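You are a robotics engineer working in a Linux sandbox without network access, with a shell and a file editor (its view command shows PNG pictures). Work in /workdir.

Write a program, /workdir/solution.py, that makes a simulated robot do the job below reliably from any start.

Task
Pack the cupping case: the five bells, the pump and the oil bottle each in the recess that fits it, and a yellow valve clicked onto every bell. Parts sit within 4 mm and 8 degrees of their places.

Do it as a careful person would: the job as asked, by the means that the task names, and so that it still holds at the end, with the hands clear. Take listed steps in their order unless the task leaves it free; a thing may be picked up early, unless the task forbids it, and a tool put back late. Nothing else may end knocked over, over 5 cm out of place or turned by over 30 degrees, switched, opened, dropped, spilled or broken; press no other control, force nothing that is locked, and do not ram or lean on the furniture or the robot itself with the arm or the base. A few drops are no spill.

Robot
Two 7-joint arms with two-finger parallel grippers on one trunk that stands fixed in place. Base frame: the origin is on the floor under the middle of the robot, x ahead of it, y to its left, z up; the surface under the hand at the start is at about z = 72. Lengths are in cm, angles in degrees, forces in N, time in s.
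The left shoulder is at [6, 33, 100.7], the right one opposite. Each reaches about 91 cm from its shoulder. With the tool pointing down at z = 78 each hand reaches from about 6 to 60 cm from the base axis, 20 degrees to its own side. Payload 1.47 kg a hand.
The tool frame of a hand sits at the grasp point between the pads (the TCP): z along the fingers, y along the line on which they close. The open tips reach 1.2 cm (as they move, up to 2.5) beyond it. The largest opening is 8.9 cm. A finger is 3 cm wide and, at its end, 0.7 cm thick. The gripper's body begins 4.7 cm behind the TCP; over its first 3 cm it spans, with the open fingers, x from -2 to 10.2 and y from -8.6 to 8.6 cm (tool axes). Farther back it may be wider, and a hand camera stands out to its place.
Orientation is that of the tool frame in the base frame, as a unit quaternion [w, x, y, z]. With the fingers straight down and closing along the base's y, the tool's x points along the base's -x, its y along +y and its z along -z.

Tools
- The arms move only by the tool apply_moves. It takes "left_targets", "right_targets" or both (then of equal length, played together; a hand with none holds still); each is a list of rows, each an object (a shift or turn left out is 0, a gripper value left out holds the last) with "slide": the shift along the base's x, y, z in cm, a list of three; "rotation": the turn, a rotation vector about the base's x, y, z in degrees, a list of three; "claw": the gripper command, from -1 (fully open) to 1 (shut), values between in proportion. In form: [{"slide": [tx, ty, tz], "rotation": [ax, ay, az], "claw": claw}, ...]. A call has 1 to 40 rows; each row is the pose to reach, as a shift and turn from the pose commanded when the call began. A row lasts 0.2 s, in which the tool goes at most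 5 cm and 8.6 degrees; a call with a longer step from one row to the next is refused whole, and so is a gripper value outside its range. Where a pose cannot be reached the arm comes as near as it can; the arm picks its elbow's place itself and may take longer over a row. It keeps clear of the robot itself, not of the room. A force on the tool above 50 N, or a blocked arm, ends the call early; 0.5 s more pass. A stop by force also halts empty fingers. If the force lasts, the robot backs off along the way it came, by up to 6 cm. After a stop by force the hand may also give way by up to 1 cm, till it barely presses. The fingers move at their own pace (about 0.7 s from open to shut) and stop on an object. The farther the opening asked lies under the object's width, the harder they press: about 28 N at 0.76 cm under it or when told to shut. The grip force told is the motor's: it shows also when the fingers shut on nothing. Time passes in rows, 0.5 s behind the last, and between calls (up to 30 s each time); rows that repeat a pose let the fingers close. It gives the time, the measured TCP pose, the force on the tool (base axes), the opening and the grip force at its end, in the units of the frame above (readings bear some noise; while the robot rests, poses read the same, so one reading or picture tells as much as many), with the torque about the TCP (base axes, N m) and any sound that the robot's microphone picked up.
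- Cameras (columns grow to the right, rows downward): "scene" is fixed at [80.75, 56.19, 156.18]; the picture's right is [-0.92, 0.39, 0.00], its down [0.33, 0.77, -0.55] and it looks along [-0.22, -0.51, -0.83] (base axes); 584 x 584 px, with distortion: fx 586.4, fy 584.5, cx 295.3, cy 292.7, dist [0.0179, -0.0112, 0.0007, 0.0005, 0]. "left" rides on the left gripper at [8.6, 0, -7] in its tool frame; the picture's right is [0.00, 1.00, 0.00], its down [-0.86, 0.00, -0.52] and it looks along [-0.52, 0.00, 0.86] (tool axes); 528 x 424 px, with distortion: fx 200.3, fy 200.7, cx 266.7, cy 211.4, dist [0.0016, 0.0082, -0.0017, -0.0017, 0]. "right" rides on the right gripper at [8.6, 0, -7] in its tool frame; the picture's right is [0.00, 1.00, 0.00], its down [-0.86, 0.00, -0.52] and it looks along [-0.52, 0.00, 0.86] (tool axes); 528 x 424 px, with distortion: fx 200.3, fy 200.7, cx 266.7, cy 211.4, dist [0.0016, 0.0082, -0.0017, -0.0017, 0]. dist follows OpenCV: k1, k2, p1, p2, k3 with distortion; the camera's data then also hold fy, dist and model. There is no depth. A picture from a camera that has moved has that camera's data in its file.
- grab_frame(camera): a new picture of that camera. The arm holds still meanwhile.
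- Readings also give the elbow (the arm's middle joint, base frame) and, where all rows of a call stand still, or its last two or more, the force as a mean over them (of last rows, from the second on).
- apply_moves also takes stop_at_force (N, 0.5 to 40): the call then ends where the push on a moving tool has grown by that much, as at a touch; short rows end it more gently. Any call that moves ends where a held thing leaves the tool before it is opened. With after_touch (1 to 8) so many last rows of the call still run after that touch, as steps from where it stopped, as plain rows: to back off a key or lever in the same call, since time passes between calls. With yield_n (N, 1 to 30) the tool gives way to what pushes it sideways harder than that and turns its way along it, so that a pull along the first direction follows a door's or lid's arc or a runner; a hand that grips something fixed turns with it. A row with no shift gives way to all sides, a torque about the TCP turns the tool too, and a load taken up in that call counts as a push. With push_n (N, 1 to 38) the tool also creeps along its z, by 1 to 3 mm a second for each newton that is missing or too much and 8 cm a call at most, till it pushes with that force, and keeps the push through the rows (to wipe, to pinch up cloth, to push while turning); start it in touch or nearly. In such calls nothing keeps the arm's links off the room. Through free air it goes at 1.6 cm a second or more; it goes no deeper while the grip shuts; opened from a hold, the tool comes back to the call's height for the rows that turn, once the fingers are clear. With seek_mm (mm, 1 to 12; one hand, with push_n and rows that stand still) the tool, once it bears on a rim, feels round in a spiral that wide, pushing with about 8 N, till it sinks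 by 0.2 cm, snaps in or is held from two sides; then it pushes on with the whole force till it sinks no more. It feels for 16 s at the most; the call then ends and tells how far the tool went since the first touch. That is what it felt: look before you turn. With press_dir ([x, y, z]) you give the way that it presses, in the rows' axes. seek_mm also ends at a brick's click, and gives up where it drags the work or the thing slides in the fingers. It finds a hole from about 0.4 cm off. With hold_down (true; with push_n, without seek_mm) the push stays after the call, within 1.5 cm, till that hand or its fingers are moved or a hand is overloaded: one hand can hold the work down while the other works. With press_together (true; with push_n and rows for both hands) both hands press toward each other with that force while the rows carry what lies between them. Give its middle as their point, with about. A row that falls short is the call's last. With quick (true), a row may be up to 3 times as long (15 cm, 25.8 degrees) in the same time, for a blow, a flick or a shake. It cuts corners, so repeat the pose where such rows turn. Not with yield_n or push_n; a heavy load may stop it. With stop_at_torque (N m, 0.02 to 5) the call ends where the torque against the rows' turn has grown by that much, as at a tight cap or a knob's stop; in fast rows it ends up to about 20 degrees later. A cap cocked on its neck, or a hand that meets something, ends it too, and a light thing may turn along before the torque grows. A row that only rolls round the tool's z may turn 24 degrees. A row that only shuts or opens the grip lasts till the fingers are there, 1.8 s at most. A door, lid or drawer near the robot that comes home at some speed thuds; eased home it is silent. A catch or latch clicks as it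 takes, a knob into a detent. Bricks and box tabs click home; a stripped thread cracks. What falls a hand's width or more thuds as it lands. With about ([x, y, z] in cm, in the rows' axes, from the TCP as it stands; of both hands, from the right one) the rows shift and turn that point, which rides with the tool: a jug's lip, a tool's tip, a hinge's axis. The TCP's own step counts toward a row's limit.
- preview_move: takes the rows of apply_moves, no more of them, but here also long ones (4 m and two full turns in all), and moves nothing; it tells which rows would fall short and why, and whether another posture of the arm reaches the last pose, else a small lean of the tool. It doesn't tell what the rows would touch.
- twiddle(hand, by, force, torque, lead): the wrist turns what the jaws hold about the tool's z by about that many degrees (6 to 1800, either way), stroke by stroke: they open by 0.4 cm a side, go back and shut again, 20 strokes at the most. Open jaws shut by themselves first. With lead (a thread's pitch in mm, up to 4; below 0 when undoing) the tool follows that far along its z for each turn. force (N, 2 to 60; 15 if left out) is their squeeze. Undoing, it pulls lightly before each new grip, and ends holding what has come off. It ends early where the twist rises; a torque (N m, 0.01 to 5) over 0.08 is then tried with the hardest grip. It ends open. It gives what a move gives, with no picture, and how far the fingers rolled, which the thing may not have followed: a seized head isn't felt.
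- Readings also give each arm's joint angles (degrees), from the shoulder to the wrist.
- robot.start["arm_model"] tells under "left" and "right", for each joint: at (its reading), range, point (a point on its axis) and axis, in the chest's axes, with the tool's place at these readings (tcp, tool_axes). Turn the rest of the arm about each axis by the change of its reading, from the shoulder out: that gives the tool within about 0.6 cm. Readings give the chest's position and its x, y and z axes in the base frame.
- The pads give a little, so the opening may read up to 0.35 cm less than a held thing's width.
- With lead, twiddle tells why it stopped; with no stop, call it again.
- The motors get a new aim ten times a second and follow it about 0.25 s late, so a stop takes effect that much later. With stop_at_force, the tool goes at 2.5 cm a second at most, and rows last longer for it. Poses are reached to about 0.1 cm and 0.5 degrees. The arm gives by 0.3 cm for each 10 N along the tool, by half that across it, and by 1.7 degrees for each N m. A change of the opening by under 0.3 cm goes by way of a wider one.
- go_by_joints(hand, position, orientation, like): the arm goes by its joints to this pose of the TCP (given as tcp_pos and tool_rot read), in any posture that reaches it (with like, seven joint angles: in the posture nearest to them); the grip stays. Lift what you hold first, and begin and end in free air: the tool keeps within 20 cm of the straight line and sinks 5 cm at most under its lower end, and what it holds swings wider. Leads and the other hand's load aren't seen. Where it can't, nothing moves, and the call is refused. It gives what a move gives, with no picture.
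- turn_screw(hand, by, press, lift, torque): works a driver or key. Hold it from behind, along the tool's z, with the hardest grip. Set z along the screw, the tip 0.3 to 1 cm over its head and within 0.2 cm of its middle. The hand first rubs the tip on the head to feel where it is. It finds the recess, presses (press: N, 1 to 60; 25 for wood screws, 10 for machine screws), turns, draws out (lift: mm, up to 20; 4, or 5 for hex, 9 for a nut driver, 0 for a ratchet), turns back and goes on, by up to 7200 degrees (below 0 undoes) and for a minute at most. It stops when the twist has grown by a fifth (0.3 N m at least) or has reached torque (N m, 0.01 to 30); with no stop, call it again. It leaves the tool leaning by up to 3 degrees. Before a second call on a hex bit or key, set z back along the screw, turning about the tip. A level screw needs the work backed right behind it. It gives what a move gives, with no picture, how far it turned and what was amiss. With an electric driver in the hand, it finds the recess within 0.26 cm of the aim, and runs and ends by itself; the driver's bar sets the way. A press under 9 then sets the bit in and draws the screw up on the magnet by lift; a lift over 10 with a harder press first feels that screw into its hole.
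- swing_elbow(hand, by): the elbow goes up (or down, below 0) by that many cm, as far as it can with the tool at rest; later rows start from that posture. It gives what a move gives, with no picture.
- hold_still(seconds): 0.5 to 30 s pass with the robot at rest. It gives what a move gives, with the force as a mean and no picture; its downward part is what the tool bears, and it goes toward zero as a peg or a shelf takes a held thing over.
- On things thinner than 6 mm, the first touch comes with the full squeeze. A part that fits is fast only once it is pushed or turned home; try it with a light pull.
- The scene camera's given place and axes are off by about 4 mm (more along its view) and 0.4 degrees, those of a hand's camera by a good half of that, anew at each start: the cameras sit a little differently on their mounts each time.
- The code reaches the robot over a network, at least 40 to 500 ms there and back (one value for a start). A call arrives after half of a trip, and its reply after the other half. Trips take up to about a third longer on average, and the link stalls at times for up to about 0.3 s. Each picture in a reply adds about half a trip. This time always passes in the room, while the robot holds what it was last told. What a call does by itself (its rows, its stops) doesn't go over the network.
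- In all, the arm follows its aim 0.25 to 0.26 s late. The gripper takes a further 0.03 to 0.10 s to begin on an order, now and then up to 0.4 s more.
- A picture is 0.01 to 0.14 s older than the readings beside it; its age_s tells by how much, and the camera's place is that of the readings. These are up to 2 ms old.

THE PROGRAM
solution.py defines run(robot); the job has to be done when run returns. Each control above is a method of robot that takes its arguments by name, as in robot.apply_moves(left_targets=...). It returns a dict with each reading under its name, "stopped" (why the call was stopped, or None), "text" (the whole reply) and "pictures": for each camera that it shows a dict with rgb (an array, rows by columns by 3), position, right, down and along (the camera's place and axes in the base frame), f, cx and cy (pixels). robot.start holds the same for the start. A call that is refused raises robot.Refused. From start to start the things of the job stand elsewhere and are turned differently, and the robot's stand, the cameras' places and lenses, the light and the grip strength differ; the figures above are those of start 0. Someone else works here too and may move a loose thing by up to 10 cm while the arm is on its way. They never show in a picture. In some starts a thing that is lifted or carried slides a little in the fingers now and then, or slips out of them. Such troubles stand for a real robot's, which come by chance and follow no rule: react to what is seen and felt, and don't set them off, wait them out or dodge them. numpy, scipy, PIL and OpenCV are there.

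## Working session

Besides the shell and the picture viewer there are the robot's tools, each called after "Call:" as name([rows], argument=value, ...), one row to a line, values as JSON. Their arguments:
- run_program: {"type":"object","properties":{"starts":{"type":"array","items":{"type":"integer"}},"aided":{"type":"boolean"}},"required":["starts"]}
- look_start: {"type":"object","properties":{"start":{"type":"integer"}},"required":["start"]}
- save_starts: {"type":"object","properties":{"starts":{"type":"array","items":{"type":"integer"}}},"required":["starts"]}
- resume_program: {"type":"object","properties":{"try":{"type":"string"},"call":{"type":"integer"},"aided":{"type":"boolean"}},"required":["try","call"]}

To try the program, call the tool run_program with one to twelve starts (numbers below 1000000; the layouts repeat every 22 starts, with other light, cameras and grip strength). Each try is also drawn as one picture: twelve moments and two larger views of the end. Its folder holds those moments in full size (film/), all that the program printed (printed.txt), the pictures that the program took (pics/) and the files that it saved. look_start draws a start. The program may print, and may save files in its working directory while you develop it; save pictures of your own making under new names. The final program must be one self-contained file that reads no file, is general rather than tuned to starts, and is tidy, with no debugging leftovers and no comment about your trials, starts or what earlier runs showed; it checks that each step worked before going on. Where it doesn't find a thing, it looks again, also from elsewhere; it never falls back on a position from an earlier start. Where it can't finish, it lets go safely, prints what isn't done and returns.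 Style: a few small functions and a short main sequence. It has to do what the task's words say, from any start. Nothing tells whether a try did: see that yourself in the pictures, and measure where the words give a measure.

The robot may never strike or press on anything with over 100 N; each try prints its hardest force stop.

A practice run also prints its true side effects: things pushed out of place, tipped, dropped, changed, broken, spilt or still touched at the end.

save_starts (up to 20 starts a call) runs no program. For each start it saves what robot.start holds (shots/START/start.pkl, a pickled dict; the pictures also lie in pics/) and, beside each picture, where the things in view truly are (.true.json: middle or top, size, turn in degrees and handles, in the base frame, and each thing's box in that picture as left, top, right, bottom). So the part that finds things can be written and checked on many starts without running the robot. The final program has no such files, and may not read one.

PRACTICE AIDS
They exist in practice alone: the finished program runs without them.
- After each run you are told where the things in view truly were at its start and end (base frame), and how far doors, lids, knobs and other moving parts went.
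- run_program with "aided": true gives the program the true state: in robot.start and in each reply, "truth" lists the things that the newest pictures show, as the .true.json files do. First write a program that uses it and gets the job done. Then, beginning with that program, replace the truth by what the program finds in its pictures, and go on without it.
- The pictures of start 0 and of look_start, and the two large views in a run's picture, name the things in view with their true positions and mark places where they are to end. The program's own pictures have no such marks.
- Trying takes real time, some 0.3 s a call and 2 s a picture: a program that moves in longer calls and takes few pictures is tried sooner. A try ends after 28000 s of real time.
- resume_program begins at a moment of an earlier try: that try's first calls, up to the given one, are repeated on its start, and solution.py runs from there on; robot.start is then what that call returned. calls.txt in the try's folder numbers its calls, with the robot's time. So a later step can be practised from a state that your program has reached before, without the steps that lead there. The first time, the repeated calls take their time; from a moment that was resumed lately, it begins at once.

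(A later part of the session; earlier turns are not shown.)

```bash
cd /workdir; sed -n 840,1120p dev/main.py
```

```text
    tools = (at @ kind.spins)[:, None, None] @ kind.grasps
    costs = np.array([strain(arm.hand, tools) for arm in arms]) + kind.grasp_costs / 2
    for width in np.unique(kind.grasp_widths):
        usable = np.argwhere(np.isfinite(costs).any(0) & (kind.grasp_widths == width)[:, None])
        for batch in np.array_split(usable, len(usable) // 1000 + 1):
            costs[(slice(None), *batch.T)] += crowding(tools[tuple(batch.T)], width, surroundings, case)
    return costs.min(1), costs.argmin(1)


def options(arms, table, part, job, staged, skew):
    """The first moves toward the case, each with the cost of the whole way, by a free spot if staged.

    With a skew, the fingers close that many degrees off the part's own heading, and turn it as they do.
    """
    kind, surroundings = part.kind, table.surroundings(part)
    goal = table.goal(job) if job else table.case @ SEATS.get(kind, SEATS[BELLS[5.1]] @ VALVE_SEAT)
    poses = [nudged(part.at, np.r_[0, 0, 0, skew * UP]), raised(goal, DROPS.get(kind, 0))]
    if staged:
        spot = table.free_spot(part)
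        poses += [pose(spot - (kind.points @ axes[2]).min() * UP, axes) for axes in kind.stops]
    costs, spins = zip(*(holding_costs(arms, kind, at, surroundings, table.case) for at in poses))
    steps = np.array([[(one + other).min() + 3 for other in costs] for one in costs])
    remaining = np.where(np.arange(len(poses)) == 1, 0, np.inf)
    for _ in range(3):
        remaining[1:] = np.minimum(remaining, (steps + remaining).min(1))[1:]
    totals = costs[0] + np.array(costs) + remaining[:, None, None, None]
    for target, side, angle in np.argwhere(np.isfinite(totals).any(3)):
        grasp = side, angle, totals[target, side, angle].argmin()
        start, end = (poses[k] @ kind.spins[spins[k][grasp]] for k in (0, target))
        if job or target > 1:
            yield totals[target][grasp], Move(arms[side], kind.grasp_widths[angle], kind.grasps[grasp[1:]], start, end, job if target == 1 else None)


def plan(arms, table, part, job, daring):
    """The best first move that an arm can really make, or None; daring lets chance have a say."""
    for staged, skew in [(False, 0)] + [(True, skew) for skew in (0, 10, -10, 20, -20)]:
        ranked = sorted(options(arms, table, part, job, staged, skew), key=lambda option: option[0] + daring * RANDOM.random())
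        for cost, move in ranked[:25]:
            if (staged or cost < 6 + daring) and move.is_feasible():
                return move


# Moving a part

def reconsider(part, at, views, floor):
    """Updates a part that is thought to be at this pose from views, the first of which is fresh."""
    others = [found for start in guesses(views, part.kind, at[:3, 3], 0) for found in interpretations(views, part.kind, start, floor)]
    best = max(interpretations(views, part.kind, at, floor) + others, key=lambda found: found.score - 0.03 * (found in others))
    part.at, part.views = fit(views[:1], part.kind, best.at, [0.2, 0.2, 0.05, 1.5, 1.5, 1.5]), views
    if support(views[:1], part.kind, part.at) < 0.25:
        raise Trouble(f"the {part.kind.name} is not where it was")


def reach_for(arms, table, part, job, daring):
    """Brings a hand over the part, and plans anew as long as the closer view changes the part's pose."""
    for _ in range(4):
        move = plan(arms, table, part, job, daring)
        if move is None:
            return None
        for arm in arms:
            if arm is not move.arm:
                arm.park(table.case)
        move.arm.travel(drawn_back(move.start @ move.grasp, HOVER), table.case, table.airspace())
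        before = part.at
        reconsider(part, before, [move.arm.look(table), *part.views[:4]], table.floor)
        change = part.at @ np.linalg.inv(before)
        move = move._replace(start=change @ move.start)
        if distance(part.at, before) < 0.4 and np.linalg.norm(turn_vector(change[:3, :3])) < 7 and move.is_feasible():
            return move
    raise Trouble(f"the {part.kind.name} is hard to make out")


def take_hold(move, kind):
    arm, pick = move.arm, move.start @ move.grasp
    arm.grip(move.width + FINGER_ROOM)
    above = carry(move.start, kind.points)[:, 2].max() + 0.6 - carry(pick, hand_points(move.width))[:, 2].min()
    if not (arm.creep(drawn_back(pick, above)) and arm.creep(pick)):
        raise Trouble(f"something is in the way to the {kind.name}")
    arm.grip(move.width - 1.2)
    if not arm.holds() or abs(arm.opening - move.width + 0.05) > 0.3:
        raise Trouble(f"the fingers did not close on the {kind.name}")


def pick_up(move, kind):
    """Grips the part and lifts it; returns its pose in the hand."""
    take_hold(move, kind)
    held = np.linalg.inv(move.arm.tool) @ move.start
    held[1, 3] = 0
    move.arm.glide(raised(move.arm.tool, 3), 1)
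    return held


def in_hand(view, kind, tool, held):
    """The part's pose in the hand, allowing for it to have slid; None if the view does not show it."""
    across = unit(np.cross(tool[:3, 1], UP))
    frame = np.c_[across, tool[:3, 1], np.cross(across, tool[:3, 1])]
    shapes, swing, handicap = ([VALVE, SHADED_VALVE], 1.5, 0.2) if kind is VALVE else ([kind], 12, 0.08)
    fits = [Part(shape, fit([view], shape, tool @ held, [0.1, 0.03, 0.1, 1, 1.5, 1], frame), [view]) for shape in shapes]
    for ahead, up in ((0, 0), (0, -0.6), (0, -1.2), (0, 0.6), (0.6, 0), (-0.6, 0)):
        start = pose(ahead * across + up * UP) @ tool @ held
        slid = fit([view], kind, start, [0.4 if ahead else 0.12, 0.03, 0.12 if ahead else 0.6, 1, swing, 1], frame)
        fits.append(Part(kind, slid, [view], handicap + 0.1 * abs(ahead)))
    best = max(fits, key=lambda part: part.score)
    return np.linalg.inv(tool) @ best.at if best.score > 0.31 else None


def bring(move, table, kind, held):
    """Carries the part over its place, looks at both, and returns the tool pose that puts it there."""
    arm, place, load = move.arm, move.end @ move.grasp, carry(held, kind.points)
    arm.travel(pose(HOVER * UP - 3 * unit(place[:3, 0] * [1, 1, 0])) @ place, table.case, table.airspace(), load)
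    if not arm.holds():
        raise Trouble(f"the {kind.name} slipped out of the fingers")
    view, end = arm.look(table), move.end
    if move.job:
        before = table.goal(move.job)
        table.follow(view, arm, move.job)
        end = raised(table.goal(move.job) @ np.linalg.inv(before) @ end, -DROPS.get(kind, 0))
    seen = in_hand(view, kind, arm.tool, held)
    if seen is None:
        arm.travel(pose(arm.tool[:3, 3] + 3 * UP, pointing(bearing(arm.hand, arm.tool), 20)), table.case, table.airspace(), load)
        seen = in_hand(arm.look(table), kind, arm.tool, held)
    if seen is None:
        raise Trouble(f"the {kind.name} does not lie in the hand as it should")
    place = end @ np.linalg.inv(seen)
    arm.travel(raised(place, 3), table.case, table.airspace(), load)
    return place


def press(arm, force, depth):
    """Pushes straight down, about depth far, till this force is met."""
    arm.glide(raised(arm.tool, -depth - force / 8), 0.2, stop_at_force=force)


def push_in(arm, kind, place):
    """Pushes the held part down toward its seat, and tells whether it went in."""
    def height():
        return arm.tool[2, 3] - place[2, 3]

    press(arm, 3, height())
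    if kind is VALVE:
        press(arm, 15, height())
        if not arm.clicked and height() < 0.75:
            press(arm, 25, height())
        return arm.clicked
    if kind is not PUMP and height() > 0.4:
        press(arm, 9, height())
    return height() < 0.9


def insert(arm, kind, place):
    """Lowers the held part into its seat; if it meets a rim, it is lifted and tried a little to the side."""
    entry, arm.clicked = 1.0 if kind is VALVE else CASE_TOP - RECESS_FLOOR, False
    for shift in SEARCH:
        aim = pose(shift) @ place
        if arm.creep(raised(aim, entry + 0.3), 0.09):
            arm.creep(raised(aim, entry - 0.2), 0.12)
        if push_in(arm, kind, place):
            return
        arm.glide(raised(arm.tool, 0.6), 0.45)
    raise Trouble(f"the {kind.name} does not go in")


def level_pump(arms, table):
    """Presses on both ends of the pump's handle, which could otherwise stay wedged askew in its slot."""
    top = table.case @ pose([*HANDLE_SLOT[:2], 1 + tip_depth(2.6)])
    arm, tool = min(((arm, top @ pose(axes=pointing(heading, 0))) for arm in arms for heading in (90, -90)), key=lambda way: strain(way[0].hand, way[1]))
    arm.travel(raised(tool, HOVER), table.case, table.airspace())
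    arm.grip(2.6)
    arm.creep(raised(tool, 1.5))
    press(arm, 10, 1.5)
    level = arm.tool[2, 3] < tool[2, 3] + 0.35
    let_go(arm)
    arm.park(table.case)
    if not level:
        raise Trouble("the pump's handle stands proud")


def press_home(arms, table, valve, job, daring):
    """Takes hold of a valve that sits askew or high on its bell, and pushes it down firmly."""
    valve.at = table.goal(job)
    move = plan(arms, table, valve, job, daring)
    if move is None:
        raise Trouble("a valve that sits askew is out of reach")
    move.arm.travel(drawn_back(move.start @ move.grasp, HOVER), table.case, table.airspace())
    try:
        take_hold(move, VALVE)
        press(move.arm, 28, 0.5)
    finally:
        let_go(move.arm)
    move.arm.park(table.case)


def let_go(arm):
    arm.grip(arm.opening + FINGER_ROOM * arm.holds())
    arm.glide(drawn_back(arm.tool, HOVER), 1.5)
    arm.grip(OPEN)


def transfer(move, table, part):
    """Carries out one move and checks by eye where the part has come to lie."""
    arm, kind = move.arm, part.kind
    try:
        held = pick_up(move, kind)
        table.parts.remove(part)
        place = bring(move, table, kind, held)
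        if move.job:
            insert(arm, kind, place)
        elif arm.creep(raised(place, 0.5)):
            press(arm, 3, 0.5)
    except Trouble:
        if arm.holds() and distance(arm.tool, move.start @ move.grasp) > 1:
            arm.travel(drawn_back(move.start @ move.grasp, HOVER), table.case)
            arm.creep(move.start @ move.grasp)
        raise
    finally:
        let_go(arm)
    table.parts.append(part)
    if move.job:
        placed = seated([arm.look(table)], kind, table.goal(move.job))
        part.at, part.views = placed.at, placed.views
        if placed.score < 0.3 or not table.is_done(move.job):
            raise Trouble(f"the {kind.name} is not in its place")
    else:
        reconsider(part, move.end, [arm.look(table)], table.floor)
    arm.park(table.case)


def work_on(arms, table, job, daring):
    """Does one job, if a part for it is in sight and there is a way."""
    if job.bell and (valve := table.part_at(VALVE, table.goal(job), ROUGHLY)):
        press_home(arms, table, valve, job, daring)
        return
    for part in sorted(table.loose(job.kind), key=lambda part: -part.at[2, 2]):
        for _ in range(4):
            move = reach_for(arms, table, part, job, daring)
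            if move is None:
                break
            transfer(move, table, part)
            if move.job:
                if job.kind is PUMP:
                    level_pump(arms, table)
                return


def fetch_forward(arms, table, daring):
    """Sets the parts that lie behind the case down in front of it."""
    for part in table.stranded():
        if move := reach_for(arms, table, part, None, daring):
            transfer(move, table, part)


def run(robot):
    arms, case, table, setbacks = [Arm(robot, hand) for hand in SHOULDERS], None, None, Counter()
    for arm in arms:
        arm.unwind()
    for attempt in range(ROUNDS + 1):
        job = None
        try:
            case = glance(arms) if case is None else case
            table = survey(arms, case, attempt > 0)
            case, left = table.case, table.jobs_left()
            if not left or attempt == ROUNDS:
                break
            if left[0].kind in BELLS.values() and setbacks[None] < 4:
                fetch_forward(arms, table, setbacks[None])
            for job in sorted(left, key=lambda job: setbacks[job] // 2):
                if table.goal(job) is not None:
                    work_on(arms, table, job, setbacks[job])
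        except (Trouble, robot.Refused) as trouble:
            print(f"Looking again: {trouble}.")
            setbacks[job] += 1
        for arm in arms:
            with suppress(robot.Refused):
                arm.park(case)
    left = table.jobs_left() if table else JOBS
    print("Not done: " + "; ".join(job.name for job in left) if left else "The case is packed.")
```

```bash
cd /workdir; cat solution.py; cat dev/wrap.py; cat dev/fin.py; python dev/fin.py 019 | tail -130
```

```text
import sys; sys.path.insert(0,'/workdir/dev')
import wrap
def run(robot): wrap.go(robot)
import sys,os,time,pickle,traceback,shutil,importlib.util
import numpy as np
def load():
    shutil.copy('/workdir/dev/main.py','main_used.py')
    spec=importlib.util.spec_from_file_location('main','main_used.py'); M=importlib.util.module_from_spec(spec); spec.loader.exec_module(M); return M
np.set_printoptions(precision=2,suppress=True,linewidth=250,legacy='1.25')
def go(robot,entry='run',patch=None):
    M=load(); F=open('log.txt','w',buffering=1); S=dict(truth=None,n=0,calls=0,t=0,pics=[]); t00=time.time()
    def log(*a): print(*a,file=F)
    class Spy:
        Refused=robot.Refused; start=robot.start
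        def __getattr__(s,name):
            f=getattr(robot,name)
            def call(**k):
                S['calls']+=1
                try: r=f(**k)
                except robot.Refused as e: log('  REFUSED',name,e); raise
                extra=[l[:200] for l in r['text'].split('\n') if not l.startswith(('time_s','left_','right_','chest','left joints','right joints','stops so far'))]
                if name=='grab_frame':
                    S['truth']=r.get('truth')
                elif name=='preview_move':
                    if 'short' in r['text']: log('    preview',r['text'][:260].replace('\n',' | '))
                else:
                    h=k.get('hand') or ('left' if 'left_targets' in k else 'right'); rows=k.get(h+'_targets',[{}]); S['t']=r['time_s']
                    log('      #%d %.0fs'%(S['calls'],r['time_s']),h[0],name[:2],len(rows),np.array(rows[-1].get('slide',rows[-1].get('claw',0))),{a:b for a,b in k.items() if a in('stop_at_force','seek_mm','push_n')} or '','->',np.array(r[h+'_tcp_pos']),'F',r[h+'_ft_force'],'w',r[h+'_width'],r[h+'_finger_force'],np.round(r[h+'_joint angles']).astype(int) if len(rows)>8 or name[0]=='g' else '',('STOP '+r['stopped'][:70]) if r['stopped'] else '',[e for e in extra if not e.startswith('stopped')] or '')
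                return r
            return call
    def tilt(kind,at): return np.degrees(np.arccos(np.clip(at[2,2] if kind is not M.PUMP else abs(at[2,1]),-1,1)))
    def kind_of(t):
        n=t['name']
        return M.BELLS[t['size'][0]] if 'bell' in n else M.VALVE if 'valve' in n else M.BOTTLE if 'bottle' in n else M.PUMP if 'pump' in n else None
    def d(kind,at,T=None):
        s='%s %s t%.0f'%(kind.name,at[:3,3],tilt(kind,at))
        c=[t for t in (T or S['truth'] or []) if 'centre' in t and kind_of(t) is kind]
        if c:
            t=min(c,key=lambda t:np.linalg.norm(at[:3,3]-t['centre'])); s+=' ERR %s true t%s y%s'%(at[:3,3]-t['centre'],t['tilt'],t['yaw'])
        return s
    def desc(h,t):
        w=t[:3,3]-24.7*t[:3,2]-M.SHOULDERS[h]
        return '[%5.1f %5.1f %4.1f] ti%4d ro%3d tw%4d re%3d'%(*t[:3,3],np.degrees(np.arctan2(t[2,0],-t[2,2])),np.degrees(np.arcsin(t[2,1])),M.twist_of(h,t),np.hypot(w[2],np.hypot(w[0],w[1])-7.6))
    def hook(obj,name,after=None,before=None):
        f=getattr(obj,name,None)
        if f is None: return
        def g(*a,**k):
            if before: before(*a,**k)
            r=f(*a,**k)
            if after: after(r,*a,**k)
            return r
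        setattr(obj,name,g)
    allT=[]
    def photo(r,arm):
        S['n']+=1; allT[:0]=S['truth'] or []; os.makedirs('views',exist_ok=True)
        pickle.dump(dict(r,gains=arm.gains,mount=arm.mount,truth=S['truth']),open('views/%03d.pkl'%S['n'],'wb')); log('    picture',S['n'])
    hook(M.Arm,'photograph',photo)
    def surveyed(T,arms,*a):
        log('SURVEY case',T.case[:3,3],M.turn_vector(T.case[:3,:3]),[a.mount for a in arms],'real %.0f'%(time.time()-t00))
        pickle.dump((T.case,T.ground,T.cloth,[(p.kind.name,p.at) for p in T.parts]),open('views/ground.pkl','wb')); shutil.copy('views/ground.pkl','views/table%03d.pkl'%S['n'])
        for p in T.parts: log('   ',d(p.kind,p.at,allT),'s%.2f'%p.score)
        log('   left:',[j.name for j in M.JOBS if not T.is_done(j)])
    hook(M,'survey',surveyed,lambda *a: allT.clear())
    hook(M,'plan',lambda m,arms,table,part,*a: log('PLAN',d(part.kind,part.at,allT).split('ERR')[0],*(['NONE'] if m is None else [m.arm.hand,'w',m.width,desc(m.arm.hand,m.start@m.grasp),'->',desc(m.arm.hand,m.end@m.grasp),m.job.name if m.job else 'STAGE'])))
    hook(M,'reconsider',lambda r,part,*a: log('  seen',d(part.kind,part.at),'s%.2f'%M.support(part.views[:1],part.kind,part.at)))
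    def inhand(r,view,kind,tool,held):
        if r is None: log('  in hand NOT SEEN',d(kind,tool@held),'s%.2f'%M.support([view],kind,tool@held)); return
        c=r@np.linalg.inv(held)
        log('  in hand',d(kind,tool@r),'moved',r[:3,3]-held[:3,3],M.turn_vector(c[:3,:3]),'s%.2f'%M.support([view],kind,tool@r),'| expected',d(kind,tool@held),'s%.2f'%M.support([view],kind,tool@held))
    hook(M,'in_hand',inhand,lambda view,kind,tool,held: pickle.dump((kind.name,tool,held),open('views/held%03d.pkl'%S['n'],'wb')))
    hook(M,'fit_case',lambda r,views,case,*a: len(views)==1 and log('  case',r[0][:3,3],'moved',r[0][:3,3]-case[:3,3],M.turn_vector(r[0][:3,:3])[2].round(2),'n',r[2]))
    hook(M,'seated',lambda r,views,kind,goal: len(views)==1 and log('  seated',d(kind,r.at),'off',r.at[:3,3]-goal[:3,3],'s%.2f'%r.score))
    hook(M,'insert',None,lambda arm,kind,place,*a: log('  insert',kind.name,place[:3,3]))
    def say(*a): log('PRINT',*a); print(*a)
    M.print=say
    if patch: patch(M,log,S)
    try: getattr(M,entry)(Spy())
    except Exception: log(traceback.format_exc()); raise
    print('pictures',S['n'],'calls',S['calls'],'robot %.0f s'%S['t'],'real %.0f s'%(time.time()-t00))
import sys,glob,re
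for f in sorted(glob.glob(f'/workdir/runs/{sys.argv[1]}*/log.txt')):
    t=open(f).read(); last=t[t.rindex('SURVEY'):]
    r=re.findall(r'^\s+(\S+).* t(\d+) ERR.*true t(\d+)',last,re.M)
    print(f.split('/')[3],'valve est/true',[(int(a),int(b)) for k,a,b in r if k=='valve'],'other true max',max(int(b) for k,a,b in r if k not in('valve',)), 'seated',re.findall(r'seated valve.*true t(\d+)',t),'held',re.findall(r'in hand valve[^|]*? t(\d+) ERR[^|]*true t(\d+)',t))
019_start100 valve est/true [(2, 0), (1, 1), (2, 0), (0, 1), (1, 0)] other true max 0 seated ['0', '1', '1', '1', '0', '0'] held [('1', '0'), ('0', '0'), ('1', '1'), ('1', '1'), ('0', '1'), ('90', '90'), ('1', '1')]
019_start101 valve est/true [(1, 0), (1, 2), (2, 1), (2, 0), (3, 0)] other true max 0 seated ['0', '1', '1', '0', '2'] held [('1', '1'), ('0', '0'), ('0', '0'), ('0', '1'), ('0', '1')]
019_start102 valve est/true [(1, 0), (2, 1), (1, 0), (0, 0), (2, 0)] other true max 0 seated ['1', '0', '0', '0', '1'] held [('0', '0'), ('0', '1'), ('0', '0'), ('1', '1'), ('0', '0'), ('0', '0')]
019_start103 valve est/true [(1, 0), (2, 0), (1, 2), (2, 1), (0, 1)] other true max 0 seated ['1', '0', '1', '1', '2'] held [('0', '1'), ('0', '1'), ('0', '0'), ('0', '1'), ('1', '1')]
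019_start104 valve est/true [(0, 0), (1, 0), (1, 1), (0, 0), (1, 0)] other true max 0 seated ['1', '1', '1', '1', '0'] held [('0', '0'), ('1', '0'), ('1', '0'), ('0', '1'), ('1', '1')]
019_start105 valve est/true [(1, 1), (1, 1), (2, 0), (1, 0), (0, 0)] other true max 0 seated ['1', '0', '0', '0', '1'] held [('0', '1'), ('1', '1'), ('0', '0'), ('1', '1'), ('0', '0')]
019_start106 valve est/true [(2, 0), (0, 0), (2, 1), (3, 1), (2, 0)] other true max 0 seated ['1', '0', '1', '0', '1'] held [('90', '90'), ('0', '1'), ('1', '0'), ('0', '1'), ('90', '88'), ('1', '0'), ('90', '90'), ('1', '1')]
019_start107 valve est/true [(1, 0), (1, 1), (1, 1), (2, 1), (2, 0)] other true max 0 seated ['0', '1', '1', '1', '1'] held [('0', '0'), ('1', '0'), ('0', '0'), ('1', '0'), ('0', '1')]
019_start108 valve est/true [(2, 1), (1, 0), (2, 0), (2, 0), (0, 1)] other true max 0 seated ['0', '1', '1', '0', '1'] held [('1', '1'), ('0', '2'), ('0', '1'), ('1', '0'), ('0', '0')]
019_start109 valve est/true [(3, 1), (1, 0), (2, 0), (2, 0), (2, 0)] other true max 0 seated ['1', '1', '1', '1', '0'] held [('1', '1'), ('0', '1'), ('0', '1'), ('0', '0'), ('1', '1'), ('0', '3')]
019_start111 valve est/true [(1, 0), (2, 0), (0, 0), (1, 1), (2, 1)] other true max 0 seated ['1', '0', '1', '1', '1'] held [('0', '1'), ('0', '0'), ('0', '1'), ('1', '0'), ('0', '1')]
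```

```bash
cd /workdir; for s in 101 108; do echo "=== $s"; grep -B16 -A22 "PRINT Looking" runs/019_start$s/log.txt | cut -c1-260; done
```

```text
=== 101
      #244 459s l ap 6 [-0.   -0.01  6.  ]  -> [71.65 15.13 88.69] F [-0.1, 0.3, 0.3] w 3.0 0.0   
      #245 460s l ap 1 -1.0  -> [71.64 15.22 88.66] F [-0.4, -0.5, -0.5] w 8.89 0.1   
    picture 40
  seated valve [71.78 15.11 80.7 ] t0 ERR [-0.12  0.11 -0.  ] true t0 y-153.0 off [ 0.07 -0.05 -0.  ] s0.68
      #247 464s l ap 16 [-31.64  24.78  11.34]  -> [ 39.92  39.87 100.12] F [-0.2, 0.2, -0.4] w 8.89 0.0 [-18 -34   4 144   5  60 -16]  
PLAN valve [38.03  4.65 73.25] t0  left w 1.9 [ 38.1   4.5 75.2] ti  15 ro  0 tw -16 re 29 -> [ 72.5   5.4 82.6] ti  15 ro  0 tw  -7 re 58 valve onto the 5.1 cm bell
      #249 469s l ap 16 [ -1.79 -35.37 -17.86]  -> [38.16  4.51 82.17] F [-0.6, -0.3, -0.1] w 8.89 0.0 [ 14   1  28 149  14  16 -30]  
    picture 41
  seen valve [38.02  4.7  73.25] t0 ERR [-0.08  0.1   0.05] true t0 y156.0 s0.65
      #252 472s l ap 1 0.32432432432432434  -> [38.15  4.54 82.16] F [0.3, -0.4, -0.4] w 2.94 0.1   
      #253 475s l ap 12 [-0.03  0.   -4.3 ] {'stop_at_force': 5} -> [38.13  4.51 77.83] F [0.1, -0.1, -0.7] w 2.94 0.0 [ 17  10  23 150   5   7 -22]  
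      #254 477s l ap 8 [-0.01  0.03 -2.67] {'stop_at_force': 5} -> [38.11  4.58 75.14] F [-0.8, 1.3, 0.0] w 2.94 0.0   
      #255 478s l ap 1 0.8423423423423424  -> [38.1   4.57 75.13] F [0.5, 0.0, -1.1] w 0.75 0.1   
      #256 478s l ap 1 0.8310810810810811  -> [38.1   4.57 75.14] F [-0.1, 0.7, 0.0] w 0.75 0.0   
      #257 480s l ap 6 [-0.01 -0.    6.  ]  -> [38.1   4.61 81.21] F [0.2, 0.1, -0.6] w 0.75 0.1   
      #258 482s l ap 1 -1.0  -> [38.1   4.61 81.2 ] F [-0.1, 0.2, -0.8] w 8.87 0.0   
PRINT Looking again: the fingers did not close on the valve.
      #259 483s l ap 4 [0.   0.   4.06]  -> [38.12  4.63 85.22] F [0.2, 0.7, 1.5] w 8.87 0.0   
      #260 487s l ap 16 [ 1.88 35.37 14.78]  -> [ 39.96  40.04 100.05] F [-0.6, 0.2, 0.7] w 8.87 0.0 [-19 -34   5 144   6  60 -18]  
      #261 489s l ap 7 [ 8.66 -8.   -8.  ]  -> [48.67 32.04 92.  ] F [-0.1, 0.9, -0.5] w 8.87 0.1   
    picture 42
      #263 492s l ap 9 [19.68 -3.87 -1.2 ]  -> [68.38 28.12 90.81] F [0.5, 0.1, 0.0] w 8.87 0.1 [ -4  18   6 119 -40  10  46]  
    picture 43
      #265 494s l ap 8 [  4.06 -16.32  -0.86]  -> [72.44 11.75 89.91] F [-0.2, -0.5, 0.1] w 8.87 0.2   
    picture 44
      #267 496s l ap 9 [-8.97 -7.61 -2.95]  -> [63.44  4.13 86.96] F [0.2, 0.7, -1.0] w 8.87 0.0 [ 18  34  15  91 -25  50  66]  
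    picture 45
      #269 501s l ap 19 [-1.88 -0.51  1.88]  -> [61.56  3.65 88.93] F [0.1, 0.5, 0.6] w 8.87 0.0 [-10  36  44  94 -20  50 -36]  
    picture 46
      #271 503s l ap 9 [-18.02   5.17   3.74]  -> [43.51  8.85 92.65] F [0.2, 0.3, -0.5] w 8.87 0.0 [-23 -22  54 144  45  34 -50]  
    picture 47
      #273 507s l ap 13 [-3.51 31.15  7.35]  -> [ 40.07  40.06 100.01] F [0.6, 0.3, 0.2] w 8.87 0.0 [-48 -38  28 143  24  64 -32]  
      #274 508s l ap 3 [0. 0. 0.]  -> [ 40.07  40.02 100.  ] F [-0.2, -0.1, -0.3] w 8.87 0.1   
      #275 510s l go 1 0  -> [40.03 40.01 99.97] F [0.4, 0.1, -0.1] w 8.87 0.1 [ -4 -34  -8 144  -3  59  -9]  
      #276 512s r ap 10 [ 6.92 19.51 -5.79]  -> [ 46.8  -20.49  94.27] F [0.0, -0.5, -0.2] w 8.89 0.0 [ 28 -21 -11 151 -10  26   9]  
    picture 48
      #278 515s r ap 10 [22.53  2.7  -2.82]  -> [ 69.5  -17.77  91.39] F [-0.1, -0.1, 0.9] w 8.89 0.0 [ 26  21 -14 116 -18   6  27]  
    picture 49
      #280 518s r ap 9 [ 2.61 18.44 -1.19]  -> [72.03  0.63 90.17] F [0.4, 0.1, 0.3] w 8.89 0.0 [ 14  38  14  94 -12  11   2]  
=== 108
    picture 46
  seated valve [64.58 21.04 80.7 ] t0 ERR [0.08 0.04 0.1 ] true t0 y61.0 off [-0.04  0.09  0.  ] s0.72
      #307 576s l ap 13 [-23.91  18.91  11.76]  -> [39.99 40.01 99.97] F [-1.4, 0.2, -0.2] w 8.86 0.1 [-48 -39  29 143  24  64 -33]  
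      #308 577s l ap 3 [0. 0. 0.]  -> [40.03 40.   99.96] F [-0.4, -0.2, 0.1] w 8.86 0.1   
      #309 578s l go 1 0  -> [ 40.03  40.05 100.01] F [-0.4, 0.1, 0.2] w 8.86 0.1 [ -4 -34  -8 144  -3  59 -10]  
PLAN valve [57.81 35.83 74.15] t0  left w 1.9 [ 57.8  35.8 76.1] ti  19 ro  0 tw   1 re 35 -> [ 65.4  13.9 82.6] ti  19 ro  0 tw   2 re 46 valve onto the 3.0 cm bell
      #311 583s l ap 11 [ 17.75  -4.23 -14.91]  -> [57.77 35.75 85.09] F [0.4, 0.2, 0.0] w 8.86 0.1 [  0   9  -3 134   0  17   2]  
    picture 47
  seen valve [57.84 35.81 74.15] t0 ERR [0.04 0.01 0.05] true t0 y75.0 s0.66
      #314 586s l ap 1 0.32432432432432434  -> [57.73 35.78 85.09] F [0.4, 0.4, -0.3] w 2.95 0.0   
      #315 590s l ap 16 [ 0.09  0.02 -6.28] {'stop_at_force': 5} -> [57.83 35.77 78.76] F [0.4, -0.2, -0.2] w 2.95 0.1 [  2  19  -5 135  -2   6   5]  
      #316 592s l ap 8 [-0.01  0.03 -2.69] {'stop_at_force': 5} -> [57.79 35.79 76.12] F [0.6, 1.1, 0.2] w 2.95 0.0   
      #317 593s l ap 1 0.8423423423423424  -> [57.8  35.79 76.14] F [0.7, -0.2, -0.1] w 0.75 0.1   
      #318 594s l ap 1 0.8310810810810811  -> [57.79 35.79 76.14] F [-0.5, -0.3, -0.3] w 0.75 0.0   
      #319 596s l ap 6 [-0.    0.02  6.  ]  -> [57.76 35.85 82.05] F [-0.8, -0.1, -0.2] w 0.75 0.0   
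      #320 597s l ap 1 -1.0  -> [57.79 35.84 82.06] F [-0.5, 0.1, -0.5] w 8.87 0.2   
PRINT Looking again: the fingers did not close on the valve.
      #321 599s l ap 4 [0.   0.   3.31]  -> [57.9  35.82 85.45] F [-1.0, 0.7, 0.2] w 8.87 0.0   
      #322 602s l ap 11 [-17.9    4.18  14.55]  -> [ 40.03  40.22 100.05] F [0.3, -0.2, 0.0] w 8.87 0.1 [ -3 -34  -8 144  -3  59 -10]  
      #323 604s l ap 7 [ 8.08 -5.38 -5.71]  -> [48.07 34.62 94.23] F [0.4, 0.0, 0.3] w 8.87 0.1   
    picture 48
      #325 607s l ap 11 [24.39  1.56 -3.33]  -> [72.45 36.37 91.08] F [0.3, -0.2, 0.3] w 8.87 0.0 [ 12  24 -16 112 -15  10  29]  
    picture 49
      #327 609s l ap 9 [  3.1  -19.26  -0.51]  -> [75.62 17.01 90.47] F [-0.1, 0.0, -0.7] w 8.87 0.0 [ 27  33 -16  99 -18  14  36]  
    picture 50
      #329 612s l ap 11 [-16.02  -3.97  -3.71]  -> [59.47 12.95 86.68] F [-0.5, 0.1, 0.2] w 8.87 0.1 [ 40  22 -17 109  -9  43  67]  
    picture 51
      #331 616s l ap 13 [0.14 0.84 0.05]  -> [59.66 13.77 86.88] F [-0.1, 0.4, -0.6] w 8.87 0.0 [ 19  22   0 107   2  47 -16]  
      #332 619s l ap 12 [0.13 0.77 0.05]  -> [59.69 14.52 86.85] F [1.0, 0.6, 0.3] w 8.87 0.1 [  2  24  15 104   9  52 -89]  
    picture 52
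      #334 623s l ap 14 [-13.22  -3.35   6.14]  -> [46.55 11.21 92.93] F [0.5, 0.3, -0.1] w 8.87 0.1 [  9 -13  19 146  26  23 -35]  
    picture 53
      #336 626s l ap 13 [-6.55 28.79  7.07]  -> [ 40.01  40.12 100.06] F [-0.1, 0.0, -0.9] w 8.87 0.1 [-18 -33   4 144   6  60 -17]  
      #337 629s r ap 11 [ 8.27 23.34 -5.54]  -> [ 48.24 -16.61  94.45] F [-0.6, 1.3, -0.5] w 8.87 0.1 [ 17 -17   5 151  10  17 -10]  
    picture 54
      #339 632s r ap 11 [24.31 -0.56 -2.28]  -> [ 72.57 -17.27  92.21] F [-0.1, -1.0, 1.1] w 8.87 0.0 [ 13  26   1 105   9  16 -13]  
    picture 55
      #341 635s r ap 11 [ 1.04 26.46 -1.38]  -> [73.57  9.23 90.84] F [1.0, 0.0, 0.1] w 8.87 0.0 [ 41  50 -12  69  -2  27  19]  
    picture 56
```

```bash
cd /workdir; for s in 106 107 111; do echo "=== $s"; grep -n "STOP held\|STOP.*left the\|PRINT" runs/019_start$s/log.txt | cut -c1-300; done
```

```text
=== 106
115:      #95 200s r ap 13 [ 12.83 -28.86  -2.42]  -> [65.61  2.92 85.23] F [2.0, -1.9, -0.2] w 3.82 0.0 [29 36  2 95  3 24 -8] STOP stopped in row 10 (right hand): the held thing left the tool; the comm ['heard: thud']
119:PRINT Looking again: stopped in row 10 (right hand): the held thing left the tool; the commanded pose is now the measured one.
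299:      #247 479s r ap 4 [0.   0.   4.85]  -> [47.79 14.73 79.18] F [0.5, 0.9, -0.5] w 1.28 0.0  STOP stopped in row 1 (right hand): the held thing left the tool; the comma 
303:PRINT Looking again: stopped in row 1 (right hand): the held thing left the tool; the commanded pose is now the measured one.
355:      #288 572s l ap 4 [0.   0.   4.87]  -> [47.57 15.66 79.15] F [0.9, 0.6, 0.0] w 1.31 0.1  STOP stopped in row 1 (left hand): the held thing left the tool; the comman 
359:PRINT Looking again: stopped in row 1 (left hand): the held thing left the tool; the commanded pose is now the measured one.
704:PRINT The case is packed.
=== 107
219:      #185 351s r ap 19 [8.66 7.33 0.85]  -> [56.02  3.83 85.54] F [0.0, 0.5, 1.0] w 1.71 0.0 [ 32  26   8 107 -33  34  33] STOP stopped in row 11 (right hand): the held thing left the tool; the comm 
223:PRINT Looking again: stopped in row 11 (right hand): the held thing left the tool; the commanded pose is now the measured one.
564:PRINT The case is packed.
=== 111
110:      #88 187s l ap 14 [ -2.79 -22.37   2.08]  -> [71.01 28.22 85.59] F [-0.8, -0.7, 0.2] w 3.09 0.0 [-13  30  18 109  52  17  12] STOP stopped in row 14 (left hand): the held thing left the tool; the comma 
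114:PRINT Looking again: stopped in row 14 (left hand): the held thing left the tool; the commanded pose is now the measured one.
215:PRINT Looking again: the 3.7 cm bell is not where it was.
569:PRINT The case is packed.
```

```bash
cd /workdir; for s in 101 108; do echo "=== $s"; grep -A14 "^SURVEY" runs/019_start$s/log.txt | grep "valve \[\|SURVEY" | cut -c1-140; done; sed -n 284,303p runs/019_start106/log.txt | cut -c1-260; echo ...;  sed -n 343,359p runs/019_start106/log.txt | cut -c1-260; grep "PLAN valve\|seen valve" runs/019_start106/log.txt | cut -c1-220
```

```text
=== 101
SURVEY case [67.49  6.06 75.45] [-0.   -0.    0.05] [array([-0.04,  0.  , -0.32,  0.12,  0.18, -0.12]), array([-0.28,  0.08, -0.29, -0.07, -
    valve [ 61.7  -11.19  74.15] t0 ERR [-0.    0.01  0.05] true t0 y-52.0 s0.76
    valve [45.24 -4.69 73.25] t0 ERR [-0.06  0.01  0.05] true t0 y-137.0 s0.73
    valve [ 51.73 -16.3   74.15] t0 ERR [0.03 0.   0.05] true t0 y21.0 s0.67
    valve [53.37 21.54 74.15] t0 ERR [-0.03  0.04  0.05] true t0 y151.0 s0.66
    valve [38.03  4.65 73.25] t0 ERR [-0.07  0.05  0.05] true t0 y156.0 s0.64
SURVEY case [67.5   6.05 75.45] [-0.    0.   -0.02] [array([-0.03,  0.  , -0.27,  0.12,  0.2 , -0.13]), array([-0.26,  0.05, -0.28, -0.17, -
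    valve [71.82 14.96 80.78] t2 ERR [-0.08 -0.04  0.08] true t0 y-153.0 s0.92
    valve [ 51.7  -16.28  74.15] t0 ERR [-0.    0.02  0.05] true t0 y21.0 s0.78
    valve [53.38 21.51 74.15] t0 ERR [-0.02  0.01  0.05] true t0 y151.0 s0.77
    valve [ 61.67 -11.15  74.15] t0 ERR [-0.03  0.05  0.05] true t0 y-52.0 s0.77
    valve [34.64  9.21 73.25] t0 ERR [-0.06  0.01  0.05] true t0 y156.0 s0.75
PLAN valve [34.64  9.21 73.25] t0  right w 1.9 [ 34.4   9.0 75.3] ti  35 ro  0 tw -15 re 30 -> [ 72.0   5.2 82.7] ti  34 ro  0 tw   0 re 54 
SURVEY case [67.52  6.06 75.45] [-0.   -0.   -0.04] [array([-0.02,  0.02, -0.27,  0.13,  0.19, -0.1 ]), array([-0.22,  0.06, -0.27, -0.1 , -
    valve [71.85 14.95 80.85] t1 ERR [-0.05 -0.05  0.15] true t0 y-153.0 s0.91
    valve [65.38  9.08 80.81] t1 ERR [-0.02 -0.02  0.21] true t2 y36.0 s0.90
    valve [72.4   5.49 80.75] t2 ERR [-0.   -0.01  0.05] true t1 y148.0 s0.88
    valve [64.57 15.99 80.65] t2 ERR [-0.03 -0.01  0.05] true t0 y12.0 s0.84
    valve [72.33 -3.45 80.68] t3 ERR [-0.07  0.05 -0.02] true t0 y113.0 s0.82
=== 108
SURVEY case [67.53 11.05 75.45] [ 0.   -0.    0.01] [array([-0.2 ,  0.17,  0.15, -0.2 ,  0.04,  0.01]), array([-0.1 , -0.06, -0.19,  0.04, -
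    valve [ 72.04 -16.81  74.15] t0 ERR [ 0.04 -0.01  0.05] true t0 y-125.0 s0.82
    valve [46.78 13.46 74.15] t0 ERR [-0.02  0.06  0.05] true t0 y-55.0 s0.80
    valve [69.73 31.34 74.15] t0 ERR [0.03 0.04 0.05] true t0 y41.0 s0.72
    valve [57.81 35.83 74.15] t0 ERR [0.01 0.03 0.05] true t0 y75.0 s0.72
    valve [53.9  -1.29 74.15] t0 ERR [0.   0.01 0.05] true t0 y49.0 s0.57
SURVEY case [67.57 11.05 75.45] [ 0.   -0.    0.01] [array([-0.23,  0.15,  0.2 , -0.21,  0.09,  0.01]), array([-0.11, -0.11, -0.19,  0.01, -
    valve [71.78 19.99 80.73] t2 ERR [-0.02 -0.01  0.03] true t0 y-113.0 s0.91
    valve [72.34 10.46 80.8 ] t1 ERR [0.04 0.06 0.1 ] true t0 y-47.0 s0.87
    valve [64.53 21.04 80.67] t1 ERR [0.03 0.04 0.07] true t0 y61.0 s0.86
    valve [72.44  1.64 80.74] t1 ERR [0.04 0.04 0.14] true t1 y2.0 s0.82
    valve [51.26 29.02 74.15] t0 ERR [0.06 0.02 0.05] true t0 y90.0 s0.72
PLAN valve [51.26 29.02 74.15] t0  left w 1.9 [ 51.9  29.0 75.8] ti   4 ro  0 tw   4 re 36 -> [ 66.0  13.8 82.3] ti   4 ro  0 tw   2 re 53 v
SURVEY case [67.54 11.04 75.45] [ 0.   -0.   -0.01] [array([-0.2 ,  0.21,  0.2 , -0.15,  0.08,  0.05]), array([-0.08, -0.03, -0.21,  0.09, -
    valve [65.33 14.05 80.7 ] t2 ERR [-0.07  0.05  0.1 ] true t1 y73.0 s0.88
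    valve [72.32 10.42 80.76] t1 ERR [0.02 0.02 0.06] true t0 y-47.0 s0.88
    valve [64.49 21.03 80.67] t2 ERR [-0.01  0.03  0.07] true t0 y61.0 s0.87
    valve [71.74 19.97 80.77] t2 ERR [-0.06 -0.03  0.07] true t0 y-113.0 s0.87
    valve [72.42  1.6  80.77] t0 ERR [ 0.02 -0.    0.17] true t1 y2.0 s0.82
      #233 456s l ap 6 [-0.04 -0.07  6.  ]  -> [65.55 -1.25 84.65] F [0.0, 0.5, 0.5] w 3.94 0.1   
      #234 458s l ap 1 -1.0  -> [65.56 -1.25 84.64] F [-0.2, -0.2, 0.1] w 8.89 0.0   
    picture 45
  seated 3.0 cm bell [65.36 -0.98 77.3 ] t0 ERR [ 0.06  0.02 -0.  ] true t0 y-136.0 off [ 0.06 -0.04 -0.  ] s0.78
      #236 459s l ap 3 [0.   0.   0.79]  -> [65.59 -1.35 85.5 ] F [-0.7, 0.2, 0.5] w 8.89 0.1   
      #237 463s l ap 19 [-25.59  41.35  14.5 ]  -> [ 39.94  40.19 100.03] F [0.1, 0.0, -0.6] w 8.89 0.0 [ -7 -34  -6 144  -1  59 -12]  
PLAN pump [47.65 14.8  74.19] t1  right w 2.5 [ 47.7  14.8 76.2] ti   0 ro -1 tw  42 re 56 -> [ 60.3  -4.4 78.1] ti   0 ro  0 tw  62 re 53 pump into its recess
      #239 469s r ap 22 [  7.78  54.82 -17.76]  -> [47.62 14.87 82.34] F [-0.1, 1.1, 0.3] w 8.91 0.0 [ 34  44  21  80 -16  60 -34]  
    picture 46
  seen pump [47.71 14.79 74.18] t0 ERR [ 0.11 -0.01  0.08] true t0 y-89.0 s0.82
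      #242 470s r ap 1 0.18918918918918926  -> [47.71 14.85 82.36] F [-0.5, 0.0, -0.6] w 3.59 0.0   
      #243 473s r ap 11 [-0.01 -0.06 -3.82] {'stop_at_force': 5} -> [47.69 14.87 78.43] F [-0.5, 0.6, 0.7] w 3.59 0.0 [ 34  46  20  84 -18  53 -32]  
      #244 475s r ap 7 [ 0.01 -0.08 -2.2 ] {'stop_at_force': 5} -> [47.73 14.71 76.24] F [0.6, 0.1, 0.8] w 3.59 0.1   
      #245 476s r ap 1 0.7072072072072072  -> [47.74 14.7  76.26] F [-0.2, 0.1, -0.2] w 2.49 26.3   
      #246 478s r ap 6 [0. 0. 3.]  -> [47.79 14.74 79.18] F [-0.4, -0.1, 0.3] w 1.28 0.1   
      #247 479s r ap 4 [0.   0.   4.85]  -> [47.79 14.73 79.18] F [0.5, 0.9, -0.5] w 1.28 0.0  STOP stopped in row 1 (right hand): the held thing left the tool; the comma 
      #248 479s r ap 1 0.7117117117117118  -> [47.8  14.74 79.2 ] F [0.2, 0.8, 0.9] w 1.28 0.0   
      #249 481s r ap 6 [-0.01 -0.    6.  ]  -> [47.83 14.73 85.24] F [-0.3, -0.5, 0.6] w 1.28 0.1   
      #250 483s r ap 1 -1.0  -> [47.82 14.72 85.22] F [0.8, -0.1, -0.2] w 8.89 0.0   
PRINT Looking again: stopped in row 1 (right hand): the held thing left the tool; the commanded pose is now the measured one.
...
    valve [38.88  5.19 72.9 ] t90 ERR [-0.02 -0.01  0.  ] true t90 y134.0 s0.63
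    valve [ 66.82 -35.46  72.9 ] t126 ERR [ 0.12  0.04 -0.  ] true t126 y-146.0 s0.56
   left: ['pump into its recess', 'oil bottle into its recess', 'valve onto the 5.8 cm bell', 'valve onto the 5.1 cm bell', 'valve onto the 4.4 cm bell', 'valve onto the 3.7 cm bell', 'valve onto the 3.0 cm bell']
PLAN pump [47.65 14.85 74.17] t2  left w 2.5 [ 47.7  15.7 76.2] ti   0 ro  1 tw -67 re 37 -> [ 60.3  -3.6 78.1] ti   0 ro  0 tw -55 re 57 pump into its recess
      #280 561s l ap 17 [  7.87 -24.34 -17.67]  -> [47.92 15.6  82.26] F [0.6, 0.3, 0.2] w 8.89 0.1 [ 11  10  11 130  -1  40 -67]  
    picture 59
  seen pump [47.6  14.88 74.1 ] t1 ERR [-0.   -0.02 -0.1 ] true t0 y-90.0 s0.86
      #283 563s l ap 1 0.18918918918918926  -> [47.91 15.61 82.27] F [-0.9, -0.1, 0.4] w 3.62 0.0   
      #284 566s l ap 11 [-0.32  0.1  -3.72] {'stop_at_force': 5} -> [47.57 15.84 78.55] F [-0.6, 0.3, -0.3] w 3.62 0.2 [ 12  14  10 133  -3  32 -66]  
      #285 568s l ap 8 [ 0.03 -0.13 -2.41] {'stop_at_force': 5} -> [47.57 15.7  76.1 ] F [0.9, -0.1, 0.1] w 3.62 0.0   
      #286 569s l ap 1 0.7072072072072072  -> [47.58 15.7  76.12] F [0.6, -0.5, 1.4] w 2.51 25.7   
      #287 571s l ap 6 [0. 0. 3.]  -> [47.6  15.68 79.17] F [0.3, -0.9, 0.2] w 1.31 0.0   
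      #288 572s l ap 4 [0.   0.   4.87]  -> [47.57 15.66 79.15] F [0.9, 0.6, 0.0] w 1.31 0.1  STOP stopped in row 1 (left hand): the held thing left the tool; the comman 
      #289 572s l ap 1 0.704954954954955  -> [47.57 15.67 79.16] F [-0.6, 0.6, -0.6] w 1.31 0.1   
      #290 574s l ap 6 [-0.01  0.    6.  ]  -> [47.68 15.71 85.07] F [-0.4, 0.1, 0.0] w 1.31 0.0   
      #291 575s l ap 1 -1.0  -> [47.68 15.71 85.06] F [-0.1, 0.8, 0.2] w 8.89 0.0   
PRINT Looking again: stopped in row 1 (left hand): the held thing left the tool; the commanded pose is now the measured one.
PLAN valve [83.47  4.41 72.9 ] t90  left w 1.9 [ 82.5   4.3 75.1] ti  44 ro  0 tw  27 re 59 -> [ 38.1   4.6 75.1] ti  44 ro  0 tw  86 re 38 STAGE
  seen valve [83.36  4.42 72.99] t91 ERR [-0.04  0.02  0.09] true t90 y96.0 s0.66
  seen valve [38.81  5.24 72.9 ] t90 ERR [-0.09  0.04  0.  ] true t90 y134.0 s0.68
PLAN valve [ 38.97 -12.62  73.25] t0  left w 1.9 [ 39.1 -12.8 75.2] ti  15 ro  0 tw  -4 re 42 -> [ 71.9   5.0 82.6] ti  15 ro  0 tw  -6 re 57 valve onto the 5.8 cm bell
  seen valve [ 39.01 -12.64  73.25] t0 ERR [ 0.01 -0.04  0.05] true t0 y97.0 s0.59
PLAN valve [36.16 -4.17 73.25] t0  right w 1.9 [ 36.3  -4.2 75.2] ti  14 ro  0 tw -43 re 29 -> [ 72.5  -4.3 82.6] ti  15 ro  0 tw   6 re 58 valve onto the 5.1 cm bell
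  seen valve [36.22 -4.17 73.25] t0 ERR [0.02 0.03 0.05] true t0 y1.0 s0.68
PLAN valve [43.47 -7.39 72.9 ] t90  left w 1.9 [ 42.2  -7.4 74.8] ti  60 ro  0 tw  46 re 37 -> [ 71.8 -11.4 82.0] ti -29 ro  0 tw 139 re 62 valve onto the 4.4 cm bell
  seen valve [43.51 -7.36 72.9 ] t90 ERR [0.01 0.04 0.  ] true t90 y87.0 s0.70
PLAN valve [38.83  5.21 72.9 ] t90  left w 1.9 [ 38.6   5.0 75.0] ti   5 ro  0 tw -96 re 35 -> [ 42.6  -3.2 75.0] ti   4 ro  0 tw  44 re 42 STAGE
  seen valve [38.84  5.24 72.9 ] t90 ERR [-0.06  0.04  0.  ] true t90 y134.0 s0.71
  seen valve [42.23 -3.17 72.9 ] t90 ERR [-0.07  0.03  0.  ] true t90 y-89.0 s0.74
PLAN valve [42.23 -3.17 72.9 ] t90  left w 1.9 [ 41.0  -3.2 74.8] ti  60 ro  0 tw  45 re 33 -> [ 63.4   4.3 82.0] ti -29 ro  0 tw -93 re 57 valve onto the 3.7 cm bell
  seen valve [42.21 -3.21 72.9 ] t90 ERR [-0.09 -0.01  0.  ] true t90 y-89.0 s0.71
PLAN valve [ 66.68 -35.46  72.9 ] t126  right w 1.9 [ 66.9 -34.9 75.6] ti  24 ro  0 tw-105 re 56 -> [ 40.8  -1.8 74.7] ti  59 ro  0 tw -86 re 44 STAGE
  seen valve [ 66.71 -35.52  72.89] t126 ERR [ 0.01 -0.02 -0.01] true t126 y-146.0 s0.42
  seen valve [41.9 -3.1 72.9] t90 ERR [0.  0.1 0. ] true t90 y-133.0 s0.72
PLAN valve [41.9 -3.1 72.9] t90  left w 1.9 [ 42.0  -3.2 75.2] ti -35 ro  0 tw   1 re 57 -> [ 63.0  -1.0 80.8] ti  54 ro  0 tw  30 re 42 valve onto the 3.0 cm bell
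  seen valve [41.86 -3.17 72.91] t90 ERR [-0.04  0.03  0.01] true t90 y-133.0 s0.73
```

```bash
cd /workdir; cat > dev/unused.py <<'E'
import ast,re,sys
src=open('/workdir/dev/main.py').read(); tree=ast.parse(src)
names=set()
for n in ast.walk(tree):
    if isinstance(n,(ast.FunctionDef,ast.ClassDef)): names.add(n.name)
    elif isinstance(n,ast.Name) and isinstance(n.ctx,ast.Store): names.add(n.id)
    elif isinstance(n,ast.alias): names.add(n.asname or n.name)
    elif isinstance(n,ast.arg): names.add(n.arg)
    elif isinstance(n,ast.Attribute) and isinstance(n.ctx,ast.Store): names.add(n.attr)
print([n for n in names if len(re.findall(r'\b'+n+r'\b',src))<2])
for f in ast.walk(tree):
    if isinstance(f,ast.FunctionDef):
        st={n.id for n in ast.walk(f) if isinstance(n,ast.Name) and isinstance(n.ctx,ast.Store)}|{a.arg for a in f.args.args}
        ld={n.id for n in ast.walk(f) if isinstance(n,ast.Name) and isinstance(n.ctx,ast.Load)}
        if st-ld-{'_'}: print(f.name,st-ld)
print(max(map(len,src.split('\n'))))
E
python dev/unused.py; grep -n "#" dev/main.py; grep -n "open(\|truth\|pickle" dev/main.py; cp dev/main.py solution.py; python -c "import solution; print('ok')"
```

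```text
['run']
231
31:# The case seen from its middle. Round recesses: bell width: (x, y, radius). Others: (x, y, half length, half width).
36:# Survey poses of the left hand, mirrored for the right: x and y from the case's middle, z, twist, tilt.
48:# Geometry
106:# The hand's shape, in the tool frame
132:# The parts
189:DROPS = {PUMP: 0.7}  # The fingers cannot enter its slot, so it falls the last bit.
198:# Pictures
285:# Fitting outlines to edges
430:# Height maps of the table
481:# Finding the parts
639:# The arms
775:# Looking the table over
812:# Choosing a grasp
882:# Moving a part
ok
```

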